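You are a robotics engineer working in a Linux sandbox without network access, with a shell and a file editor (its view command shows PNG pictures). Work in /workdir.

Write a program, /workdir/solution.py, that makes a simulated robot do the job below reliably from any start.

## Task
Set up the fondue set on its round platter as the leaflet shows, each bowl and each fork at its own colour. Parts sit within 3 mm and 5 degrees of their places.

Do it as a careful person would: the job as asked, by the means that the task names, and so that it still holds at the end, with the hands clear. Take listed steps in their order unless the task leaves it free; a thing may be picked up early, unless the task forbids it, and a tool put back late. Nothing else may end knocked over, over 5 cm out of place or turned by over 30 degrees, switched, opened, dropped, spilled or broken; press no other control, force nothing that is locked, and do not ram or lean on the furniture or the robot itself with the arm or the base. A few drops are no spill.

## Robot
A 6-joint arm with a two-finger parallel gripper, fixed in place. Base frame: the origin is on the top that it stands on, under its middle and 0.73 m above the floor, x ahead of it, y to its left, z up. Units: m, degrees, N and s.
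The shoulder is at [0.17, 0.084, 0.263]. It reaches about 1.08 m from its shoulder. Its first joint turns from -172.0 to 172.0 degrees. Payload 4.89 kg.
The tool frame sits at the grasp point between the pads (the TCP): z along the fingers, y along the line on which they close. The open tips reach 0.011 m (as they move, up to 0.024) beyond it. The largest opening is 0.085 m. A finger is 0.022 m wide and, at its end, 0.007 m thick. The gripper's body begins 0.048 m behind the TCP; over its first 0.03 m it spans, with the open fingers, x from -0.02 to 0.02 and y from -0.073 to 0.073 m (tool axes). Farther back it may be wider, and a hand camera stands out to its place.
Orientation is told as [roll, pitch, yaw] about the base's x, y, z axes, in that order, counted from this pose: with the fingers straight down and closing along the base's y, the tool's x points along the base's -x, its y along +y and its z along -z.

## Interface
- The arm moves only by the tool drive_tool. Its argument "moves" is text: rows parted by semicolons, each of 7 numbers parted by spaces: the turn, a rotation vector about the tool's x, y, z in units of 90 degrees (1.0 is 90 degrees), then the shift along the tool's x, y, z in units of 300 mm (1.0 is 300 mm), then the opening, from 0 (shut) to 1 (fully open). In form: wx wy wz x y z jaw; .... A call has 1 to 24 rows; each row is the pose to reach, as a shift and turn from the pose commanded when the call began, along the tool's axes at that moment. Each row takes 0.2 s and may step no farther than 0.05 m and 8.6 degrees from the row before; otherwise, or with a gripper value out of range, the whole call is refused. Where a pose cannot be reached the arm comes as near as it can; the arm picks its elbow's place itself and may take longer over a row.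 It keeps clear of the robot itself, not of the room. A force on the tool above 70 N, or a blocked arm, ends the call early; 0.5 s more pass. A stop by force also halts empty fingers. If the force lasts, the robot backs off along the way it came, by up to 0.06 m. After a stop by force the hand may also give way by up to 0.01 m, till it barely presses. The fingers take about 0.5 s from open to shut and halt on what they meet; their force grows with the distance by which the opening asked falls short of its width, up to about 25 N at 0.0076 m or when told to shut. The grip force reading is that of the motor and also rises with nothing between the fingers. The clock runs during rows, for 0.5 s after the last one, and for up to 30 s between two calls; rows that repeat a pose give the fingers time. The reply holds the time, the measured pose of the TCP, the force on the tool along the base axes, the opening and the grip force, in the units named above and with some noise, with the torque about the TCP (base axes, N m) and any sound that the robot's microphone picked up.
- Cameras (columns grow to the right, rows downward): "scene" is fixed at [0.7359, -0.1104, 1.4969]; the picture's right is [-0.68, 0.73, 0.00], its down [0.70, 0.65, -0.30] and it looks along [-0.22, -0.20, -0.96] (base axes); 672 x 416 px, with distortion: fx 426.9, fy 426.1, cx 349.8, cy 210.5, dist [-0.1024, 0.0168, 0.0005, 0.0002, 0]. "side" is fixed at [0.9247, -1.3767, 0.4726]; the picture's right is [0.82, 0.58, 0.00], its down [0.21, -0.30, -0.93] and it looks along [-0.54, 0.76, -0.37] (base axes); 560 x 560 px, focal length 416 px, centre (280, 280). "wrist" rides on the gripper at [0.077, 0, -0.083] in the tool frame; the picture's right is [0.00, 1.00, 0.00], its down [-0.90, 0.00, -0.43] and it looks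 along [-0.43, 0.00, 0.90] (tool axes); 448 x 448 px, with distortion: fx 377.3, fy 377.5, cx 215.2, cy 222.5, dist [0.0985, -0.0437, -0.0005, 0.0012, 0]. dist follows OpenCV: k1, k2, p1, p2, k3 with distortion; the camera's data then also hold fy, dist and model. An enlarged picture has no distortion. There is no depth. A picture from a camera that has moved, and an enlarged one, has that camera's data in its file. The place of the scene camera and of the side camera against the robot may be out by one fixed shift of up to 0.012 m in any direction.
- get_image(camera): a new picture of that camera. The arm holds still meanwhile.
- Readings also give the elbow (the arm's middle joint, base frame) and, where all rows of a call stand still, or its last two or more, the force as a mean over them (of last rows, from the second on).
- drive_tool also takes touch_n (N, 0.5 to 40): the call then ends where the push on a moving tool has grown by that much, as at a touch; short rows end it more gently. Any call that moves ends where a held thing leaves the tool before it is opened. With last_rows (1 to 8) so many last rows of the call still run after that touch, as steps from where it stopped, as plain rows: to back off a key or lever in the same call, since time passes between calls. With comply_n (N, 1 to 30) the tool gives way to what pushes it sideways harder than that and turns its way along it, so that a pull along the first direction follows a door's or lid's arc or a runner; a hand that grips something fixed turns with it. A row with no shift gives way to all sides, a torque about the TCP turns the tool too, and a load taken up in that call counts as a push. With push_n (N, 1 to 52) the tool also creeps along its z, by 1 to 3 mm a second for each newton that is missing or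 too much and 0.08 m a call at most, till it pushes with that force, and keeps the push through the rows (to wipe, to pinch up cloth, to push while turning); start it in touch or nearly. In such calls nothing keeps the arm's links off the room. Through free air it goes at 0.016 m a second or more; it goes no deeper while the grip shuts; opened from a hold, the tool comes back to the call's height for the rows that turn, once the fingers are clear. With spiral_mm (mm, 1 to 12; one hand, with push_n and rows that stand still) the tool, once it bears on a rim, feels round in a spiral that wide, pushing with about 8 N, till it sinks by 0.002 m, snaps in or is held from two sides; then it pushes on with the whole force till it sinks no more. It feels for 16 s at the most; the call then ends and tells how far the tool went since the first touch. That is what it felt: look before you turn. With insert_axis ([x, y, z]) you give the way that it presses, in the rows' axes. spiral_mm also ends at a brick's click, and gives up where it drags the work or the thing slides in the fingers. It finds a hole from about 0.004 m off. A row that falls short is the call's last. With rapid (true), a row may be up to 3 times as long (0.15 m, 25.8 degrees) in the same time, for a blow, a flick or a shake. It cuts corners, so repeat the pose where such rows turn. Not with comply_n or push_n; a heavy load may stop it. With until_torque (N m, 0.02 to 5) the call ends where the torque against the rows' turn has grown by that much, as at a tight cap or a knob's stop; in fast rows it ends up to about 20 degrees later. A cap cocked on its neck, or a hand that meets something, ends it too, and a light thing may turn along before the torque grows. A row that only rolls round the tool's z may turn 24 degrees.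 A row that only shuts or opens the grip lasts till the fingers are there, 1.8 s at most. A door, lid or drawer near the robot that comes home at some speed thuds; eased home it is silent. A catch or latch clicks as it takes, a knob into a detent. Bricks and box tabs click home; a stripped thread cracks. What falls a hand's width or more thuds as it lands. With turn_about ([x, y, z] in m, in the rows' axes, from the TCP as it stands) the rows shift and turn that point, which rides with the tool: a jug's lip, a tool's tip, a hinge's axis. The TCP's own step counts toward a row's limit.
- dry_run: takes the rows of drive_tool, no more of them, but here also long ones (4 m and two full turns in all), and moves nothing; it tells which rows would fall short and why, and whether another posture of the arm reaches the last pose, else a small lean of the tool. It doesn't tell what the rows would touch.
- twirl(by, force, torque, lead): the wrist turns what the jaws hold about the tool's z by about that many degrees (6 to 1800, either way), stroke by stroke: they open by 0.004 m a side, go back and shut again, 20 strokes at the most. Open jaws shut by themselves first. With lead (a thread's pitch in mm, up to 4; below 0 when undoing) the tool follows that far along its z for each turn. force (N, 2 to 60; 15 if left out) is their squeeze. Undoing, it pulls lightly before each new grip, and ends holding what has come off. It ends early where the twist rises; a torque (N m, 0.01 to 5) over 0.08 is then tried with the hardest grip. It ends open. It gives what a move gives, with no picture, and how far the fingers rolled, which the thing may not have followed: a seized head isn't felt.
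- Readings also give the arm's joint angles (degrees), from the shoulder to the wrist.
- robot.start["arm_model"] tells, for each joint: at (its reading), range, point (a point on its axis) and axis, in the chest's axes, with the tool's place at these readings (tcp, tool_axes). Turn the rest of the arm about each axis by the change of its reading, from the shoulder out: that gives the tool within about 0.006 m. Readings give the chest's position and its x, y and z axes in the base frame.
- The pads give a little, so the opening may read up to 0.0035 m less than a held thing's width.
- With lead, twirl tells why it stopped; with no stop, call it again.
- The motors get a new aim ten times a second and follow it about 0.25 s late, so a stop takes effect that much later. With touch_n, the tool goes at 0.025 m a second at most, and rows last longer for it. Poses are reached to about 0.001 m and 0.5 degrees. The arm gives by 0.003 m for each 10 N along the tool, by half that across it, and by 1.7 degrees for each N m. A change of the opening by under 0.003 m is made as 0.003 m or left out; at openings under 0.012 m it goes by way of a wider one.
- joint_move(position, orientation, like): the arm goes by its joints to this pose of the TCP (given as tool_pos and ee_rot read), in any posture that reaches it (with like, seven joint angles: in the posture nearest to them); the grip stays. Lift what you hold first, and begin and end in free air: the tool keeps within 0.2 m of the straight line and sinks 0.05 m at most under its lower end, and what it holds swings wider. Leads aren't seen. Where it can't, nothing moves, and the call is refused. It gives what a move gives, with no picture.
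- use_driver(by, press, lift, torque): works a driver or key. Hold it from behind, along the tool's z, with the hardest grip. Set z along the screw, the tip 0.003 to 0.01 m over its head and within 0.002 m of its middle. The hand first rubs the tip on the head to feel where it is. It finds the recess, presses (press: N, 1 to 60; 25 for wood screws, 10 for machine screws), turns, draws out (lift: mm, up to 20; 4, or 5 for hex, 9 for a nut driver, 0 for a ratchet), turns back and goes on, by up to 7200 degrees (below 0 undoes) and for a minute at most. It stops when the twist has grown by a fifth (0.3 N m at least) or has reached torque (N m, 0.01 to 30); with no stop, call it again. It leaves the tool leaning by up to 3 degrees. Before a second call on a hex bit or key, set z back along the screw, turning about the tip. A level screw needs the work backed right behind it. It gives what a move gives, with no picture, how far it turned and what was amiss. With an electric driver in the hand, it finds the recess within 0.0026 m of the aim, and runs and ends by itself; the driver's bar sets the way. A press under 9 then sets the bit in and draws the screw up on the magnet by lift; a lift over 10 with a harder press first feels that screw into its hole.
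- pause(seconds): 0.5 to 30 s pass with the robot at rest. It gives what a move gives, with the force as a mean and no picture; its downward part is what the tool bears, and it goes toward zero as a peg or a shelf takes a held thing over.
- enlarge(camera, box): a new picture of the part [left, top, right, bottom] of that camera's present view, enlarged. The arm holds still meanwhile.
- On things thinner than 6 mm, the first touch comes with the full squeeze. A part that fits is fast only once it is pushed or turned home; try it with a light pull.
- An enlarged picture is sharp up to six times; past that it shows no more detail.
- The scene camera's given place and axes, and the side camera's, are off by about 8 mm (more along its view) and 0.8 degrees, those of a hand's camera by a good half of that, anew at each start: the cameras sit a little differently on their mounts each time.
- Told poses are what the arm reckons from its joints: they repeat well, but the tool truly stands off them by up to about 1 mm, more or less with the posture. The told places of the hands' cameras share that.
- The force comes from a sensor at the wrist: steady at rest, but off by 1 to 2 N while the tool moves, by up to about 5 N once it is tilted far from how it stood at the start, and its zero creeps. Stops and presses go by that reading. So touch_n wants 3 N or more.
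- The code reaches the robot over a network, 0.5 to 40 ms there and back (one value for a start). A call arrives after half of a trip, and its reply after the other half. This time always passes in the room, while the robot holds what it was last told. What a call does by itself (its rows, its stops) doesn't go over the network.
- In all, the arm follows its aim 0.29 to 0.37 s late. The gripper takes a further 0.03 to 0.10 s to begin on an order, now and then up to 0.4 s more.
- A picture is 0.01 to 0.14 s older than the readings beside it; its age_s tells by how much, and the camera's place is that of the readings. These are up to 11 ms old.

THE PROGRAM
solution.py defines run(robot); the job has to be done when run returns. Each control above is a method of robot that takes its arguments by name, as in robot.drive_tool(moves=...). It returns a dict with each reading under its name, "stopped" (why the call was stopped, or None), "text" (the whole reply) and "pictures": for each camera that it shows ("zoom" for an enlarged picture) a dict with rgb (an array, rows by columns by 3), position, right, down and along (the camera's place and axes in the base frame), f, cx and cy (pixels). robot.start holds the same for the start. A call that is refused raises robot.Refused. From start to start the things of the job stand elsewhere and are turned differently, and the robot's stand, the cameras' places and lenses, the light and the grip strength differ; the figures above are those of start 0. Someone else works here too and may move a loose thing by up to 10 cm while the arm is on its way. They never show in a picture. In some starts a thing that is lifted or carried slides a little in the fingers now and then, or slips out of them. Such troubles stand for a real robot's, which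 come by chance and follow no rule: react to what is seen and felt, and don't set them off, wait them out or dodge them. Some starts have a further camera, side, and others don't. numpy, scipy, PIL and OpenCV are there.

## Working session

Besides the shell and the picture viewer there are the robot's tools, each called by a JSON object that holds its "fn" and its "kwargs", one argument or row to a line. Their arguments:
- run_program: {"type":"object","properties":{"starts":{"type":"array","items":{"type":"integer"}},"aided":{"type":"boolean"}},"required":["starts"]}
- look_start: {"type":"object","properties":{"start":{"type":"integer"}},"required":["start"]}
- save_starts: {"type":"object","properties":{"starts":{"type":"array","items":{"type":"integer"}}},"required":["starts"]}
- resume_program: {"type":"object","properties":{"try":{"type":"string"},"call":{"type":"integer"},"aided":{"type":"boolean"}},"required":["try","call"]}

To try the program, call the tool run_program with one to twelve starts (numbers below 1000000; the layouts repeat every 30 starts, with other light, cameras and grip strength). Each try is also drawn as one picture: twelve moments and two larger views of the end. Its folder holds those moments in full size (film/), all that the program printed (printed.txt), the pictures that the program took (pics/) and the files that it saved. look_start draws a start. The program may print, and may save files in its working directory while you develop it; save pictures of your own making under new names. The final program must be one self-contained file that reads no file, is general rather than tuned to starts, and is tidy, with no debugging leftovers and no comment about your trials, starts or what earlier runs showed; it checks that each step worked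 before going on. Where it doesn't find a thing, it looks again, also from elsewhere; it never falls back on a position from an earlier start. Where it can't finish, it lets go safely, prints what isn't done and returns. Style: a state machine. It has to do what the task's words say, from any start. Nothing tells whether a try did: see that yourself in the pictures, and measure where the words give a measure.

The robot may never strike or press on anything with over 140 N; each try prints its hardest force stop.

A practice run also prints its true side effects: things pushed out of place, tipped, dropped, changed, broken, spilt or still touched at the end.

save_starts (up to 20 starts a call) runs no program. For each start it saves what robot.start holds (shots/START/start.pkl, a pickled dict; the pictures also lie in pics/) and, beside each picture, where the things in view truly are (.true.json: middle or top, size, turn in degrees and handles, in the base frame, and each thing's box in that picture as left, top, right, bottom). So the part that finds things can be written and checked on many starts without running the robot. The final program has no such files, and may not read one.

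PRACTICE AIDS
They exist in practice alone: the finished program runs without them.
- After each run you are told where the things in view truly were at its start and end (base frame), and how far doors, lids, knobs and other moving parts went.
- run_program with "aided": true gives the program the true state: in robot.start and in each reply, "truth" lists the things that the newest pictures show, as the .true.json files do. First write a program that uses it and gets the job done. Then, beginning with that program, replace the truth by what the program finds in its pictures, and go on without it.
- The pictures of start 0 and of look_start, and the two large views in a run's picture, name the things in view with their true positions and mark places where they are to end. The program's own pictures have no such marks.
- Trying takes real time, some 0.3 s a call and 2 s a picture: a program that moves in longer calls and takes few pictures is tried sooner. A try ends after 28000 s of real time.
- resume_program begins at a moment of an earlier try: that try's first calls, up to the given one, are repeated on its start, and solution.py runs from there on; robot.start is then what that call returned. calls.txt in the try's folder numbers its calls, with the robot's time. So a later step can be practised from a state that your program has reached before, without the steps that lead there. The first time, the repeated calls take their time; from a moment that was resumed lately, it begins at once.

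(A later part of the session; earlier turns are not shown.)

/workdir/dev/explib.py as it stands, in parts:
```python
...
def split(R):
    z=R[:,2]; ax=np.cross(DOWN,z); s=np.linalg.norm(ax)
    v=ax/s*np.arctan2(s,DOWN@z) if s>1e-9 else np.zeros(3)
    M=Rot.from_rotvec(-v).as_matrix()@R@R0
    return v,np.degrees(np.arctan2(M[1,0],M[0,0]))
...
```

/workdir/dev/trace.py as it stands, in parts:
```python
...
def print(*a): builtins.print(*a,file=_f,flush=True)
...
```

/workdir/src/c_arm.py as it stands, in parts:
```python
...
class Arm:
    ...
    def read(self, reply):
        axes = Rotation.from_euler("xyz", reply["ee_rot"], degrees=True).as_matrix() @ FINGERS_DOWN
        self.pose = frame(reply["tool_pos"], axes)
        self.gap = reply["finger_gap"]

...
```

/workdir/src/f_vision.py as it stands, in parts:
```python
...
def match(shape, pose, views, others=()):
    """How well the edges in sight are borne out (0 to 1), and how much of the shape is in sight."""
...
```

{"fn": "run_program", "kwargs": {
  "starts": [60,62,63,65,68,69,70,71],
  "aided": true
}}

```text
start 60: the program ran to its end; ended at 626 s after 428 calls; force stops 0; side effects: none; picture: runs/022_start60/film.png
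truly, at the start (base frame, m): fondue platter middle [0.288, -0.479, 0.041], turned 90.0 degrees; spirit burner middle [0.443, -0.263, 0.023], turned 90.0 degrees; burner top middle [0.355, -0.263, 0.02], turned 90.0 degrees; iron pot stand middle [0.417, -0.749, 0.052], turned 99.0 degrees; fondue pot middle [0.181, -0.881, 0.049], turned -97.0 degrees; splash ring middle [0.468, -0.934, 0.022], turned -90.0 degrees; red sauce bowl middle [0.355, -0.111, 0.026], turned 90.0 degrees; red fondue fork middle [0.247, -0.17, 0.123], turned 90.0 degrees; yellow sauce bowl middle [0.518, -0.206, 0.018], turned -88.0 degrees; yellow fondue fork middle [0.247, -0.05, 0.123], turned 90.0 degrees; green sauce bowl middle [0.355, -0.035, 0.026], turned 90.0 degrees; green fondue fork middle [0.247, -0.25, 0.123], turned 90.0 degrees; blue sauce bowl middle [0.518, -0.02, 0.018], turned -174.0 degrees; blue fondue fork middle [0.247, -0.09, 0.123], turned 90.0 degrees; white sauce bowl middle [0.443, -0.111, 0.026], turned 90.0 degrees; white fondue fork middle [0.247, -0.13, 0.123], turned 90.0 degrees
truly, at the end (base frame, m): fondue platter middle [0.288, -0.48, 0.041], turned 90.0 degrees; spirit burner middle [0.289, -0.48, 0.037], turned 75.0 degrees; burner top middle [0.288, -0.48, 0.057], turned 90.0 degrees; iron pot stand middle [0.288, -0.48, 0.066], turned 90.0 degrees; fondue pot middle [0.313, -0.439, 0.145], turned 59.0 degrees; splash ring middle [0.469, -0.935, 0.022], turned -90.0 degrees; red sauce bowl middle [0.181, -0.48, 0.04], turned 29.0 degrees; red fondue fork middle [0.246, -0.167, 0.123], turned 89.0 degrees; yellow sauce bowl middle [0.233, -0.386, 0.04], turned -84.0 degrees; yellow fondue fork middle [0.25, -0.046, 0.123], turned 89.0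 degrees; green sauce bowl middle [0.342, -0.387, 0.04], turned 15.0 degrees; green fondue fork middle [0.247, -0.247, 0.123], turned 89.0 degrees; blue sauce bowl middle [0.396, -0.479, 0.04], turned -173.0 degrees; blue fondue fork middle [0.249, -0.086, 0.123], turned 89.0 degrees; white sauce bowl middle [0.342, -0.573, 0.04], turned 105.0 degrees; white fondue fork middle [0.247, -0.127, 0.123], turned 90.0 degrees
undone: ['ring', 'red fork', 'purple fork', 'white fork', 'blue fork', 'yellow fork', 'green fork'] setbacks 7 calls 428 t 626.1

start 62: the program ran to its end; ended at 729 s after 529 calls; force stops 0; side effects: none; picture: runs/022_start62/film.png
truly, at the start (base frame, m): fondue platter middle [0.254, -0.482, 0.041], turned 86.0 degrees; spirit burner middle [0.394, -0.196, 0.023], turned 170.0 degrees; burner top middle [0.307, -0.264, 0.02], turned 90.0 degrees; iron pot stand middle [0.365, -0.739, 0.052], turned 92.0 degrees; fondue pot middle [0.135, -0.859, 0.05], turned 118.0 degrees; splash ring middle [0.384, -0.917, 0.022], turned 160.0 degrees; red sauce bowl middle [0.307, -0.112, 0.026], turned 90.0 degrees; red fondue fork middle [0.2, -0.17, 0.123], turned 90.0 degrees; yellow sauce bowl middle [0.497, -0.21, 0.018], turned 55.0 degrees; yellow fondue fork middle [0.199, -0.05, 0.123], turned 90.0 degrees; green sauce bowl middle [0.265, -0.013, 0.026], turned 139.0 degrees; green fondue fork middle [0.2, -0.25, 0.123], turned 90.0 degrees; blue sauce bowl middle [0.384, -0.041, 0.026], turned 89.0 degrees; blue fondue fork middle [0.199, -0.09, 0.123], turned 90.0 degrees; white sauce bowl middle [0.395, -0.112, 0.026], turned 90.0 degrees; white fondue fork middle [0.2, -0.13, 0.123], turned 90.0 degrees
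truly, at the end (base frame, m): fondue platter middle [0.254, -0.482, 0.041], turned 86.0 degrees; spirit burner middle [0.255, -0.482, 0.037], turned 167.0 degrees; burner top middle [0.255, -0.483, 0.057], turned 87.0 degrees; iron pot stand middle [0.255, -0.482, 0.066], turned 87.0 degrees; fondue pot middle [0.281, -0.442, 0.145], turned 57.0 degrees; splash ring middle [0.254, -0.482, 0.195], turned 148.0 degrees; red sauce bowl middle [0.146, -0.476, 0.04], turned 11.0 degrees; red fondue fork middle [0.147, -0.413, 0.137], turned 104.0 degrees; yellow sauce bowl middle [0.207, -0.385, 0.04], turned 23.0 degrees; yellow fondue fork middle [0.259, -0.356, 0.137], turned 84.0 degrees; green sauce bowl middle [0.314, -0.393, 0.04], turned 106.0 degrees; green fondue fork middle [0.364, -0.426, 0.137], turned 83.0 degrees; blue sauce bowl middle [0.362, -0.489, 0.04], turned 71.0 degrees; blue fondue fork middle [0.356, -0.551, 0.137], turned 88.0 degrees; white sauce bowl middle [0.302, -0.579, 0.04], turned 131.0 degrees; white fondue fork middle [0.244, -0.607, 0.137], turned 88.0 degrees
undone: [] setbacks 0 calls 529 t 729.2

start 63: the program ran to its end; ended at 1468 s after 1105 calls; force stops 0; side effects: none; picture: runs/022_start63/film.png
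truly, at the start (base frame, m): fondue platter middle [0.32, -0.47, 0.041], turned 91.0 degrees; spirit burner middle [0.429, -0.262, 0.023], turned 89.0 degrees; burner top middle [0.341, -0.26, 0.02], turned 89.0 degrees; iron pot stand middle [0.462, -0.771, 0.05], turned -6.0 degrees; fondue pot middle [0.187, -0.886, 0.051], turned -174.0 degrees; splash ring middle [0.413, -0.916, 0.022], turned 86.0 degrees; red sauce bowl middle [0.343, -0.108, 0.026], turned 89.0 degrees; red fondue fork middle [0.235, -0.165, 0.123], turned 89.0 degrees; yellow sauce bowl middle [0.43, -0.186, 0.026], turned 89.0 degrees; yellow fondue fork middle [0.237, -0.045, 0.123], turned 89.0 degrees; green sauce bowl middle [0.344, -0.032, 0.026], turned 89.0 degrees; green fondue fork middle [0.234, -0.245, 0.123], turned 89.0 degrees; blue sauce bowl middle [0.516, -0.063, 0.018], turned 108.0 degrees; blue fondue fork middle [0.236, -0.085, 0.123], turned 89.0 degrees; white sauce bowl middle [0.517, -0.152, 0.018], turned 95.0 degrees; white fondue fork middle [0.236, -0.125, 0.123], turned 89.0 degrees
truly, at the end (base frame, m): fondue platter middle [0.32, -0.47, 0.041], turned 91.0 degrees; spirit burner middle [0.32, -0.47, 0.037], turned 90.0 degrees; burner top middle [0.32, -0.47, 0.057], turned 91.0 degrees; iron pot stand middle [0.319, -0.47, 0.066], turned -29.0 degrees; fondue pot middle [0.363, -0.439, 0.154], turned 37.0 degrees; splash ring middle [0.321, -0.47, 0.2], turned 92.0 degrees; red sauce bowl middle [0.212, -0.471, 0.04], turned 15.0 degrees; red fondue fork middle [0.384, -0.167, 0.123], turned 88.0 degrees; yellow sauce bowl middle [0.265, -0.378, 0.04], turned 15.0 degrees; yellow fondue fork middle [0.345, -0.389, 0.03], turned -177.0 degrees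; green sauce bowl middle [0.373, -0.375, 0.04], turned 15.0 degrees; green fondue fork middle [0.434, -0.409, 0.137], turned 82.0 degrees; blue sauce bowl middle [0.428, -0.469, 0.04], turned 112.0 degrees; blue fondue fork middle [0.387, -0.086, 0.123], turned 89.0 degrees; white sauce bowl middle [0.375, -0.562, 0.04], turned 93.0 degrees; white fondue fork middle [0.386, -0.126, 0.123], turned 89.0 degrees
undone: ['ring', 'red fork', 'purple fork', 'white fork', 'blue fork', 'yellow fork', 'green fork'] setbacks 45 calls 1105 t 1468.2

start 65: the program ran to its end; ended at 817 s after 588 calls; force stops 0; side effects: none; picture: runs/022_start65/film.png
truly, at the start (base frame, m): fondue platter middle [0.301, -0.483, 0.041], turned 86.0 degrees; spirit burner middle [0.531, -0.201, 0.015], turned 21.0 degrees; burner top middle [0.355, -0.263, 0.02], turned 90.0 degrees; iron pot stand middle [0.502, -0.759, 0.047], turned 40.0 degrees; fondue pot middle [0.167, -0.821, 0.051], turned 173.0 degrees; splash ring middle [0.432, -0.934, 0.022], turned 5.0 degrees; red sauce bowl middle [0.333, -0.109, 0.026], turned 179.0 degrees; red fondue fork middle [0.247, -0.17, 0.123], turned 90.0 degrees; yellow sauce bowl middle [0.443, -0.187, 0.026], turned 90.0 degrees; yellow fondue fork middle [0.246, -0.05, 0.123], turned 90.0 degrees; green sauce bowl middle [0.355, -0.035, 0.026], turned 90.0 degrees; green fondue fork middle [0.247, -0.25, 0.123], turned 90.0 degrees; blue sauce bowl middle [0.462, -0.019, 0.026], turned 73.0 degrees; blue fondue fork middle [0.247, -0.09, 0.123], turned 90.0 degrees; white sauce bowl middle [0.463, -0.109, 0.026], turned -82.0 degrees; white fondue fork middle [0.247, -0.13, 0.123], turned 90.0 degrees
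truly, at the end (base frame, m): fondue platter middle [0.301, -0.483, 0.041], turned 86.0 degrees; spirit burner middle [0.301, -0.483, 0.037], turned 23.0 degrees; burner top middle [0.301, -0.483, 0.057], turned 86.0 degrees; iron pot stand middle [0.301, -0.483, 0.066], turned 86.0 degrees; fondue pot middle [0.326, -0.443, 0.145], turned 57.0 degrees; splash ring middle [0.301, -0.483, 0.195], turned 26.0 degrees; red sauce bowl middle [0.193, -0.477, 0.04], turned 86.0 degrees; red fondue fork middle [0.193, -0.413, 0.137], turned 82.0 degrees; yellow sauce bowl middle [0.252, -0.387, 0.04], turned -2.0 degrees; yellow fondue fork middle [0.306, -0.357, 0.137], turned 90.0 degrees; green sauce bowl middle [0.361, -0.394, 0.04], turned 11.0 degrees; green fondue fork middle [0.411, -0.427, 0.137], turned 82.0 degrees; blue sauce bowl middle [0.408, -0.49, 0.04], turned 70.0 degrees; blue fondue fork middle [0.403, -0.553, 0.137], turned 83.0 degrees; white sauce bowl middle [0.349, -0.579, 0.04], turned -25.0 degrees; white fondue fork middle [0.29, -0.609, 0.137], turned 88.0 degrees
undone: [] setbacks 2 calls 588 t 817.1

start 68: the program ran to its end; ended at 936 s after 656 calls; force stops 0; side effects: none; picture: runs/022_start68/film.png
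truly, at the start (base frame, m): fondue platter middle [0.248, -0.483, 0.041], turned 92.0 degrees; spirit burner middle [0.395, -0.264, 0.023], turned 90.0 degrees; burner top middle [0.482, -0.186, 0.012], turned -5.0 degrees; iron pot stand middle [0.35, -0.756, 0.052], turned 95.0 degrees; fondue pot middle [0.171, -0.867, 0.05], turned -99.0 degrees; splash ring middle [0.394, -0.922, 0.022], turned 132.0 degrees; red sauce bowl middle [0.307, -0.112, 0.026], turned 90.0 degrees; red fondue fork middle [0.2, -0.17, 0.123], turned 90.0 degrees; yellow sauce bowl middle [0.395, -0.188, 0.026], turned 90.0 degrees; yellow fondue fork middle [0.2, -0.05, 0.123], turned 90.0 degrees; green sauce bowl middle [0.307, -0.036, 0.026], turned 90.0 degrees; green fondue fork middle [0.2, -0.25, 0.123], turned 90.0 degrees; blue sauce bowl middle [0.406, -0.018, 0.026], turned -167.0 degrees; blue fondue fork middle [0.2, -0.09, 0.123], turned 90.0 degrees; white sauce bowl middle [0.395, -0.112, 0.026], turned 90.0 degrees; white fondue fork middle [0.2, -0.13, 0.123], turned 90.0 degrees
truly, at the end (base frame, m): fondue platter middle [0.248, -0.483, 0.041], turned 92.0 degrees; spirit burner middle [0.249, -0.483, 0.037], turned 122.0 degrees; burner top middle [0.249, -0.483, 0.057], turned 2.0 degrees; iron pot stand middle [0.248, -0.484, 0.066], turned 92.0 degrees; fondue pot middle [0.271, -0.442, 0.145], turned 61.0 degrees; splash ring middle [0.248, -0.484, 0.195], turned 92.0 degrees; red sauce bowl middle [0.141, -0.488, 0.04], turned 18.0 degrees; red fondue fork middle [0.134, -0.425, 0.137], turned 92.0 degrees; yellow sauce bowl middle [0.191, -0.393, 0.04], turned 47.0 degrees; yellow fondue fork middle [0.241, -0.357, 0.137], turned 90.0 degrees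; green sauce bowl middle [0.299, -0.388, 0.04], turned 18.0 degrees; green fondue fork middle [0.352, -0.415, 0.137], turned 77.0 degrees; blue sauce bowl middle [0.357, -0.479, 0.04], turned 180.0 degrees; blue fondue fork middle [0.357, -0.542, 0.137], turned 98.0 degrees; white sauce bowl middle [0.306, -0.574, 0.04], turned 133.0 degrees; white fondue fork middle [0.25, -0.609, 0.137], turned 95.0 degrees
undone: [] setbacks 3 calls 656 t 936.2

start 69: the program ran to its end; ended at 756 s after 522 calls; force stops 0; side effects: none; picture: runs/022_start69/film.png
truly, at the start (base frame, m): fondue platter middle [0.308, -0.43, 0.041], turned 95.0 degrees; spirit burner middle [0.443, -0.213, 0.023], turned 90.0 degrees; burner top middle [0.355, -0.213, 0.02], turned 90.0 degrees; iron pot stand middle [0.42, -0.698, 0.052], turned 91.0 degrees; fondue pot middle [0.207, -0.824, 0.051], turned -111.0 degrees; splash ring middle [0.474, -0.874, 0.022], turned -93.0 degrees; red sauce bowl middle [0.355, -0.061, 0.026], turned 90.0 degrees; red fondue fork middle [0.247, -0.12, 0.123], turned 90.0 degrees; yellow sauce bowl middle [0.443, -0.137, 0.026], turned 90.0 degrees; yellow fondue fork middle [0.247, 0.0, 0.123], turned 90.0 degrees; green sauce bowl middle [0.355, 0.015, 0.026], turned 90.0 degrees; green fondue fork middle [0.247, -0.2, 0.123], turned 90.0 degrees; blue sauce bowl middle [0.458, 0.039, 0.026], turned -100.0 degrees; blue fondue fork middle [0.247, -0.04, 0.123], turned 90.0 degrees; white sauce bowl middle [0.547, -0.101, 0.018], turned 140.0 degrees; white fondue fork middle [0.247, -0.08, 0.123], turned 90.0 degrees
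truly, at the end (base frame, m): fondue platter middle [0.308, -0.43, 0.041], turned 95.0 degrees; spirit burner middle [0.308, -0.431, 0.037], turned 94.0 degrees; burner top middle [0.308, -0.431, 0.057], turned 95.0 degrees; iron pot stand middle [0.308, -0.43, 0.066], turned 95.0 degrees; fondue pot middle [0.327, -0.387, 0.145], turned 66.0 degrees; splash ring middle [0.308, -0.431, 0.195], turned -145.0 degrees; red sauce bowl middle [0.201, -0.44, 0.04], turned 35.0 degrees; red fondue fork middle [0.191, -0.377, 0.137], turned 96.0 degrees; yellow sauce bowl middle [0.246, -0.342, 0.04], turned -25.0 degrees; yellow fondue fork middle [0.294, -0.305, 0.137], turned 96.0 degrees; green sauce bowl middle [0.354, -0.333, 0.04], turned 19.0 degrees; green fondue fork middle [0.408, -0.358, 0.137], turned 97.0 degrees; blue sauce bowl middle [0.416, -0.422, 0.04], turned -95.0 degrees; blue fondue fork middle [0.419, -0.484, 0.137], turned 96.0 degrees; white sauce bowl middle [0.369, -0.518, 0.04], turned 115.0 degrees; white fondue fork middle [0.316, -0.556, 0.137], turned 95.0 degrees
undone: [] setbacks 0 calls 522 t 755.5

start 70: the program ran to its end; ended at 615 s after 497 calls; force stops 0; side effects: none; picture: runs/022_start70/film.png
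truly, at the start (base frame, m): fondue platter middle [0.309, -0.483, 0.041], turned 92.0 degrees; spirit burner middle [0.445, -0.264, 0.023], turned 90.0 degrees; burner top middle [0.526, -0.194, 0.012], turned -109.0 degrees; iron pot stand middle [0.433, -0.737, 0.052], turned 92.0 degrees; fondue pot middle [0.215, -0.85, 0.051], turned -79.0 degrees; splash ring middle [0.438, -0.898, 0.022], turned 92.0 degrees; red sauce bowl middle [0.357, -0.112, 0.026], turned 90.0 degrees; red fondue fork middle [0.25, -0.17, 0.123], turned 90.0 degrees; yellow sauce bowl middle [0.445, -0.188, 0.026], turned 90.0 degrees; yellow fondue fork middle [0.25, -0.05, 0.123], turned 90.0 degrees; green sauce bowl middle [0.309, -0.029, 0.026], turned -27.0 degrees; green fondue fork middle [0.25, -0.25, 0.123], turned 90.0 degrees; blue sauce bowl middle [0.494, -0.027, 0.024], turned -82.0 degrees; blue fondue fork middle [0.25, -0.09, 0.123], turned 90.0 degrees; white sauce bowl middle [0.445, -0.112, 0.026], turned 90.0 degrees; white fondue fork middle [0.25, -0.13, 0.123], turned 90.0 degrees
truly, at the end (base frame, m): fondue platter middle [0.309, -0.483, 0.041], turned 92.0 degrees; spirit burner middle [0.309, -0.484, 0.037], turned 122.0 degrees; burner top middle [0.309, -0.484, 0.057], turned -87.0 degrees; iron pot stand middle [0.433, -0.739, 0.052], turned 87.0 degrees; fondue pot middle [0.215, -0.85, 0.051], turned -79.0 degrees; splash ring middle [0.438, -0.898, 0.022], turned 92.0 degrees; red sauce bowl middle [0.201, -0.488, 0.04], turned 18.0 degrees; red fondue fork middle [0.252, -0.17, 0.123], turned 90.0 degrees; yellow sauce bowl middle [0.251, -0.392, 0.04], turned 17.0 degrees; yellow fondue fork middle [0.252, -0.049, 0.123], turned 90.0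 degrees; green sauce bowl middle [0.359, -0.388, 0.04], turned -54.0 degrees; green fondue fork middle [0.251, -0.25, 0.123], turned 90.0 degrees; blue sauce bowl middle [0.417, -0.48, 0.04], turned -81.0 degrees; blue fondue fork middle [0.252, -0.089, 0.123], turned 90.0 degrees; white sauce bowl middle [0.367, -0.575, 0.04], turned 93.0 degrees; white fondue fork middle [0.252, -0.13, 0.123], turned 90.0 degrees
undone: ['stand', 'pot', 'ring', 'red fork', 'purple fork', 'white fork', 'blue fork', 'yellow fork', 'green fork'] setbacks 8 calls 497 t 614.7

start 71: the program ran to its end; ended at 786 s after 567 calls; force stops 0; side effects: none; picture: runs/022_start71/film.png
truly, at the start (base frame, m): fondue platter middle [0.321, -0.473, 0.041], turned 90.0 degrees; spirit burner middle [0.432, -0.212, 0.023], turned -90.0 degrees; burner top middle [0.355, -0.263, 0.02], turned 90.0 degrees; iron pot stand middle [0.429, -0.758, 0.052], turned 83.0 degrees; fondue pot middle [0.232, -0.845, 0.051], turned -106.0 degrees; splash ring middle [0.469, -0.923, 0.022], turned -16.0 degrees; red sauce bowl middle [0.355, -0.111, 0.026], turned 90.0 degrees; red fondue fork middle [0.247, -0.17, 0.123], turned 90.0 degrees; yellow sauce bowl middle [0.527, -0.171, 0.018], turned -103.0 degrees; yellow fondue fork middle [0.247, -0.05, 0.123], turned 90.0 degrees; green sauce bowl middle [0.311, -0.028, 0.026], turned -159.0 degrees; green fondue fork middle [0.247, -0.25, 0.123], turned 90.0 degrees; blue sauce bowl middle [0.443, -0.035, 0.026], turned 90.0 degrees; blue fondue fork middle [0.247, -0.09, 0.123], turned 90.0 degrees; white sauce bowl middle [0.443, -0.111, 0.026], turned 90.0 degrees; white fondue fork middle [0.247, -0.13, 0.123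], turned 90.0 degrees
truly, at the end (base frame, m): fondue platter middle [0.321, -0.473, 0.041], turned 90.0 degrees; spirit burner middle [0.322, -0.473, 0.037], turned -90.0 degrees; burner top middle [0.321, -0.473, 0.057], turned 90.0 degrees; iron pot stand middle [0.322, -0.473, 0.066], turned 90.0 degrees; fondue pot middle [0.345, -0.432, 0.145], turned 60.0 degrees; splash ring middle [0.321, -0.473, 0.195], turned 30.0 degrees; red sauce bowl middle [0.213, -0.473, 0.04], turned 30.0 degrees; red fondue fork middle [0.209, -0.409, 0.137], turned 75.0 degrees; yellow sauce bowl middle [0.267, -0.379, 0.04], turned -118.0 degrees; yellow fondue fork middle [0.318, -0.347, 0.137], turned 94.0 degrees; green sauce bowl middle [0.375, -0.379, 0.04], turned 171.0 degrees; green fondue fork middle [0.427, -0.41, 0.137], turned 88.0 degrees; blue sauce bowl middle [0.429, -0.473, 0.04], turned 90.0 degrees; blue fondue fork middle [0.427, -0.536, 0.137], turned 92.0 degrees; white sauce bowl middle [0.375, -0.566, 0.04], turned 120.0 degrees; white fondue fork middle [0.318, -0.599, 0.137], turned 90.0 degrees
undone: [] setbacks 1 calls 567 t 785.6
```

```bash
cd /workdir; cp -r src tmp/src_022; cat > dev/summ.py <<'EOF'
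"""summ.py RUNPREFIX [maxlines]: setbacks, notes and unplaced checks with context"""
import sys,glob,re
for f in sorted(glob.glob(f'runs/{sys.argv[1]}*/trace.txt')):
    L=open(f).read().split('\n'); out=[]; 
    for i,l in enumerate(L):
        if re.match(r'[A-Za-z_]+[: ]',l) and 'is set up' not in l or 'NOTE' in l or 'STOP' in l or ('CHECK' in l and 'placed False' in l) or 'TURN_POT' in l:
            n=next((m.group(1) for k in L[i:] if (m:=re.match(r' *(\d+) ',k))),'')
            out.append(f"{n if not l[:1] in ' 0123456789' else ''} {l.strip()[:170]}")
    print('==',f.split('/')[1],len(out)); print('\n'.join(out[:int(sys.argv[2]) if len(sys.argv)>2 else 14]))
EOF
python3 dev/summ.py 022 16
```

```text
== 022_start60 9
138 APPROACH: the yellow bowl is not where it was seen
346 CARRY: the platter does not show
355 CARRY: the platter does not show
364 CARRY: the platter does not show
373 CARRY: the platter does not show
382 CARRY: the platter does not show
391 CARRY: the platter does not show
415 Giving up: the ring could not be set in its place
426 Not done: the ring is not in its place; the red fork is not in its place; the purple fork is not in its place; the white fork is not in its place; the blue fork is not in
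== 022_start62 3
 284 CHECK     cpu 0.5 pot [ 255.3 -480.9  102.5] t0.0 gap 25.9 [vs truth [ 0.7  0.8 -0. ] y-0.0 t0] err [0.4 0.3 0.  1.4] placed False
 288 TURN_POT  cpu 0.1 pot [ 255.3 -480.9  102.5] t0.0 gap 66.9 [vs truth [-0.3  1.8 -0. ] y1.0 t0]
 455 CHECK     cpu 0.4 red fork [ 153.1 -411.4   22.2] t4.2 gap 25.3 [vs truth [ 1.6  1.3 -0.2] y0.0 t4] err [5.  0.1 4.2 0. ] placed False
== 022_start63 50
398 CHECK: the yellow fork is not where it was seen
 398 CHECK     cpu 0.7 yellow fork [ 318.7 -342.6   22. ] t0.0 gap 24.8 [vs truth [3.7 0.4 0. ] y0.0 t1] err [0.3 0.  0.  0. ] placed False
424 INSERT: the yellow fork does not go into its tube
471 INSERT: the yellow fork does not go into its tube
518 INSERT: the yellow fork does not go into its tube
565 INSERT: the yellow fork does not go into its tube
616 INSERT: the yellow fork does not go into its tube
669 INSERT: the yellow fork does not go into its tube
 NOTE 741 out of reach, approached as far as the arm can row 2 (row 2: joint 6 at its end (1 is at the shoulder); short by 0.002 m and 9.0 degrees)
725 INSERT: the arm fell short
 806 CHECK     cpu 0.3 ring [ 322.5 -468.1  186.2] t5.2 gap 72.8 [vs truth [0.4 1.4 1.2] y0.0 t5] err [1.  5.1 5.2 0. ] placed False
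826 LOWER: the ring does not go down into its place
852 LOWER: the ring does not go down into its place
878 LOWER: the ring does not go down into its place
904 LOWER: the ring does not go down into its place
941 Giving up: the ring could not be set in its place
== 022_start65 5
 77 CHECK     cpu 0.2 burner [ 298.8 -482.7   24.1] t0.0 gap 70.5 [vs truth [-2.2  1.3  2.1] y0.0 t0] err [2.  2.3 0.  0. ] placed False
81 GRASP: the burner is not between the fingers
 178 CHECK     cpu 0.2 white bowl [ 351.5 -578.1   21.7] t4.3 gap 70.5 [vs truth [ 1.3  2.4 -0.4] y0.0 t0] err [1.3 0.3 4.3 0. ] placed False
 STOP 371 stopped in row 5: the held thing left the tool; the commanded pose is now the measured one [0.1, -0.2, 0.3] [0.4322, -0.9328, 0.091] 0.0
370 LIFT: stopped in row 5: the held thing left the tool; the commanded pose is now the measured one
== 022_start68 8
 STOP 32 stopped in row 5: the held thing left the tool; the commanded pose is now the measured one [0.0, 0.6, -0.6] [0.4824, -0.1862, 0.0805] 0.0
31 LIFT: stopped in row 5: the held thing left the tool; the commanded pose is now the measured one
 STOP 176 stopped in row 7: the held thing left the tool; the commanded pose is now the measured one [0.0, -0.7, 1.0] [0.4699, -0.3213, 0.1295] 0.0
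174 CARRY: stopped in row 7: the held thing left the tool; the commanded pose is now the measured one
 353 CHECK     cpu 0.7 pot [ 249.2 -490.2  107.9] t4.2 gap 26.5 [vs truth [-0.2 -0.4  0.2] y0.0 t4] err [3.9 5.2 4.2 0.7] placed False
470 CHECK: the green fork is not where it was seen
 470 CHECK     cpu 0.6 green fork [ 355.1 -416.3   22. ] t0.0 gap 25.3 [vs truth [ 3.1 -1.3  0. ] y0.0 t1] err [0.3 0.  0.  0. ] placed False
 532 CHECK     cpu 0.3 red fork [ 139.4 -424.8   22.2] t2.7 gap 25.3 [vs truth [ 2.  -0.2  0. ] y0.0 t2] err [3.5 0.  2.7 0. ] placed False
== 022_start69 1
 84 CHECK     cpu 0.2 burner [ 308.7 -430.8   24.6] t0.0 gap 70.0 [vs truth [ 0.7 -0.8  2.6] y0.0 t0] err [1.4 3.  0.  0. ] placed False
== 022_start70 10
31 GRASP: the blue bowl is not between the fingers
49 GRASP: the blue bowl is not between the fingers
317 LOWER: the stand does not go down into its place
343 LOWER: the stand does not go down into its place
369 LOWER: the stand does not go down into its place
395 LOWER: the stand does not go down into its place
421 LOWER: the stand does not go down into its place
447 LOWER: the stand does not go down into its place
484 Giving up: the stand could not be set in its place
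495 Not done: the stand is not in its place; the pot is not in its place; the ring is not in its place; the red fork is not in its place; the purple fork is not in its place;
== 022_start71 5
 283 CHECK     cpu 0.5 pot [ 322.  -473.5  102.8] t0.0 gap 26.0 [vs truth [0.9 0.7 0.3] y0.5 t0] err [0.9 0.7 0.  1.5] placed False
 287 TURN_POT  cpu 0.1 pot [ 322.  -473.5  102.8] t0.0 gap 65.6 [vs truth [-0.1  0.7  0.3] y1.5 t0]
435 CHECK: the yellow fork is not where it was seen
 435 CHECK     cpu 0.7 yellow fork [ 321.4 -346.4   21.9] t0.0 gap 24.9 [vs truth [ 4.4  0.6 -0.1] y0.0 t1] err [0.4 0.  0.  0. ] placed False
 495 CHECK     cpu 0.3 white fork [ 318.  -598.4   22.1] t5.0 gap 24.9 [vs truth [-0.1  0.1 -0.3] y0.0 t5] err [6.  0.2 5.  0. ] placed False
```

```bash
cd /workdir && wc -l src/*.py
```

```text
  107 src/a_geometry.py
   98 src/b_parts.py
  252 src/c_arm.py
   73 src/d_grasp.py
  144 src/e_shapes.py
  265 src/f_vision.py
  289 src/g_scene.py
  580 src/h_task.py
 1808 total
```

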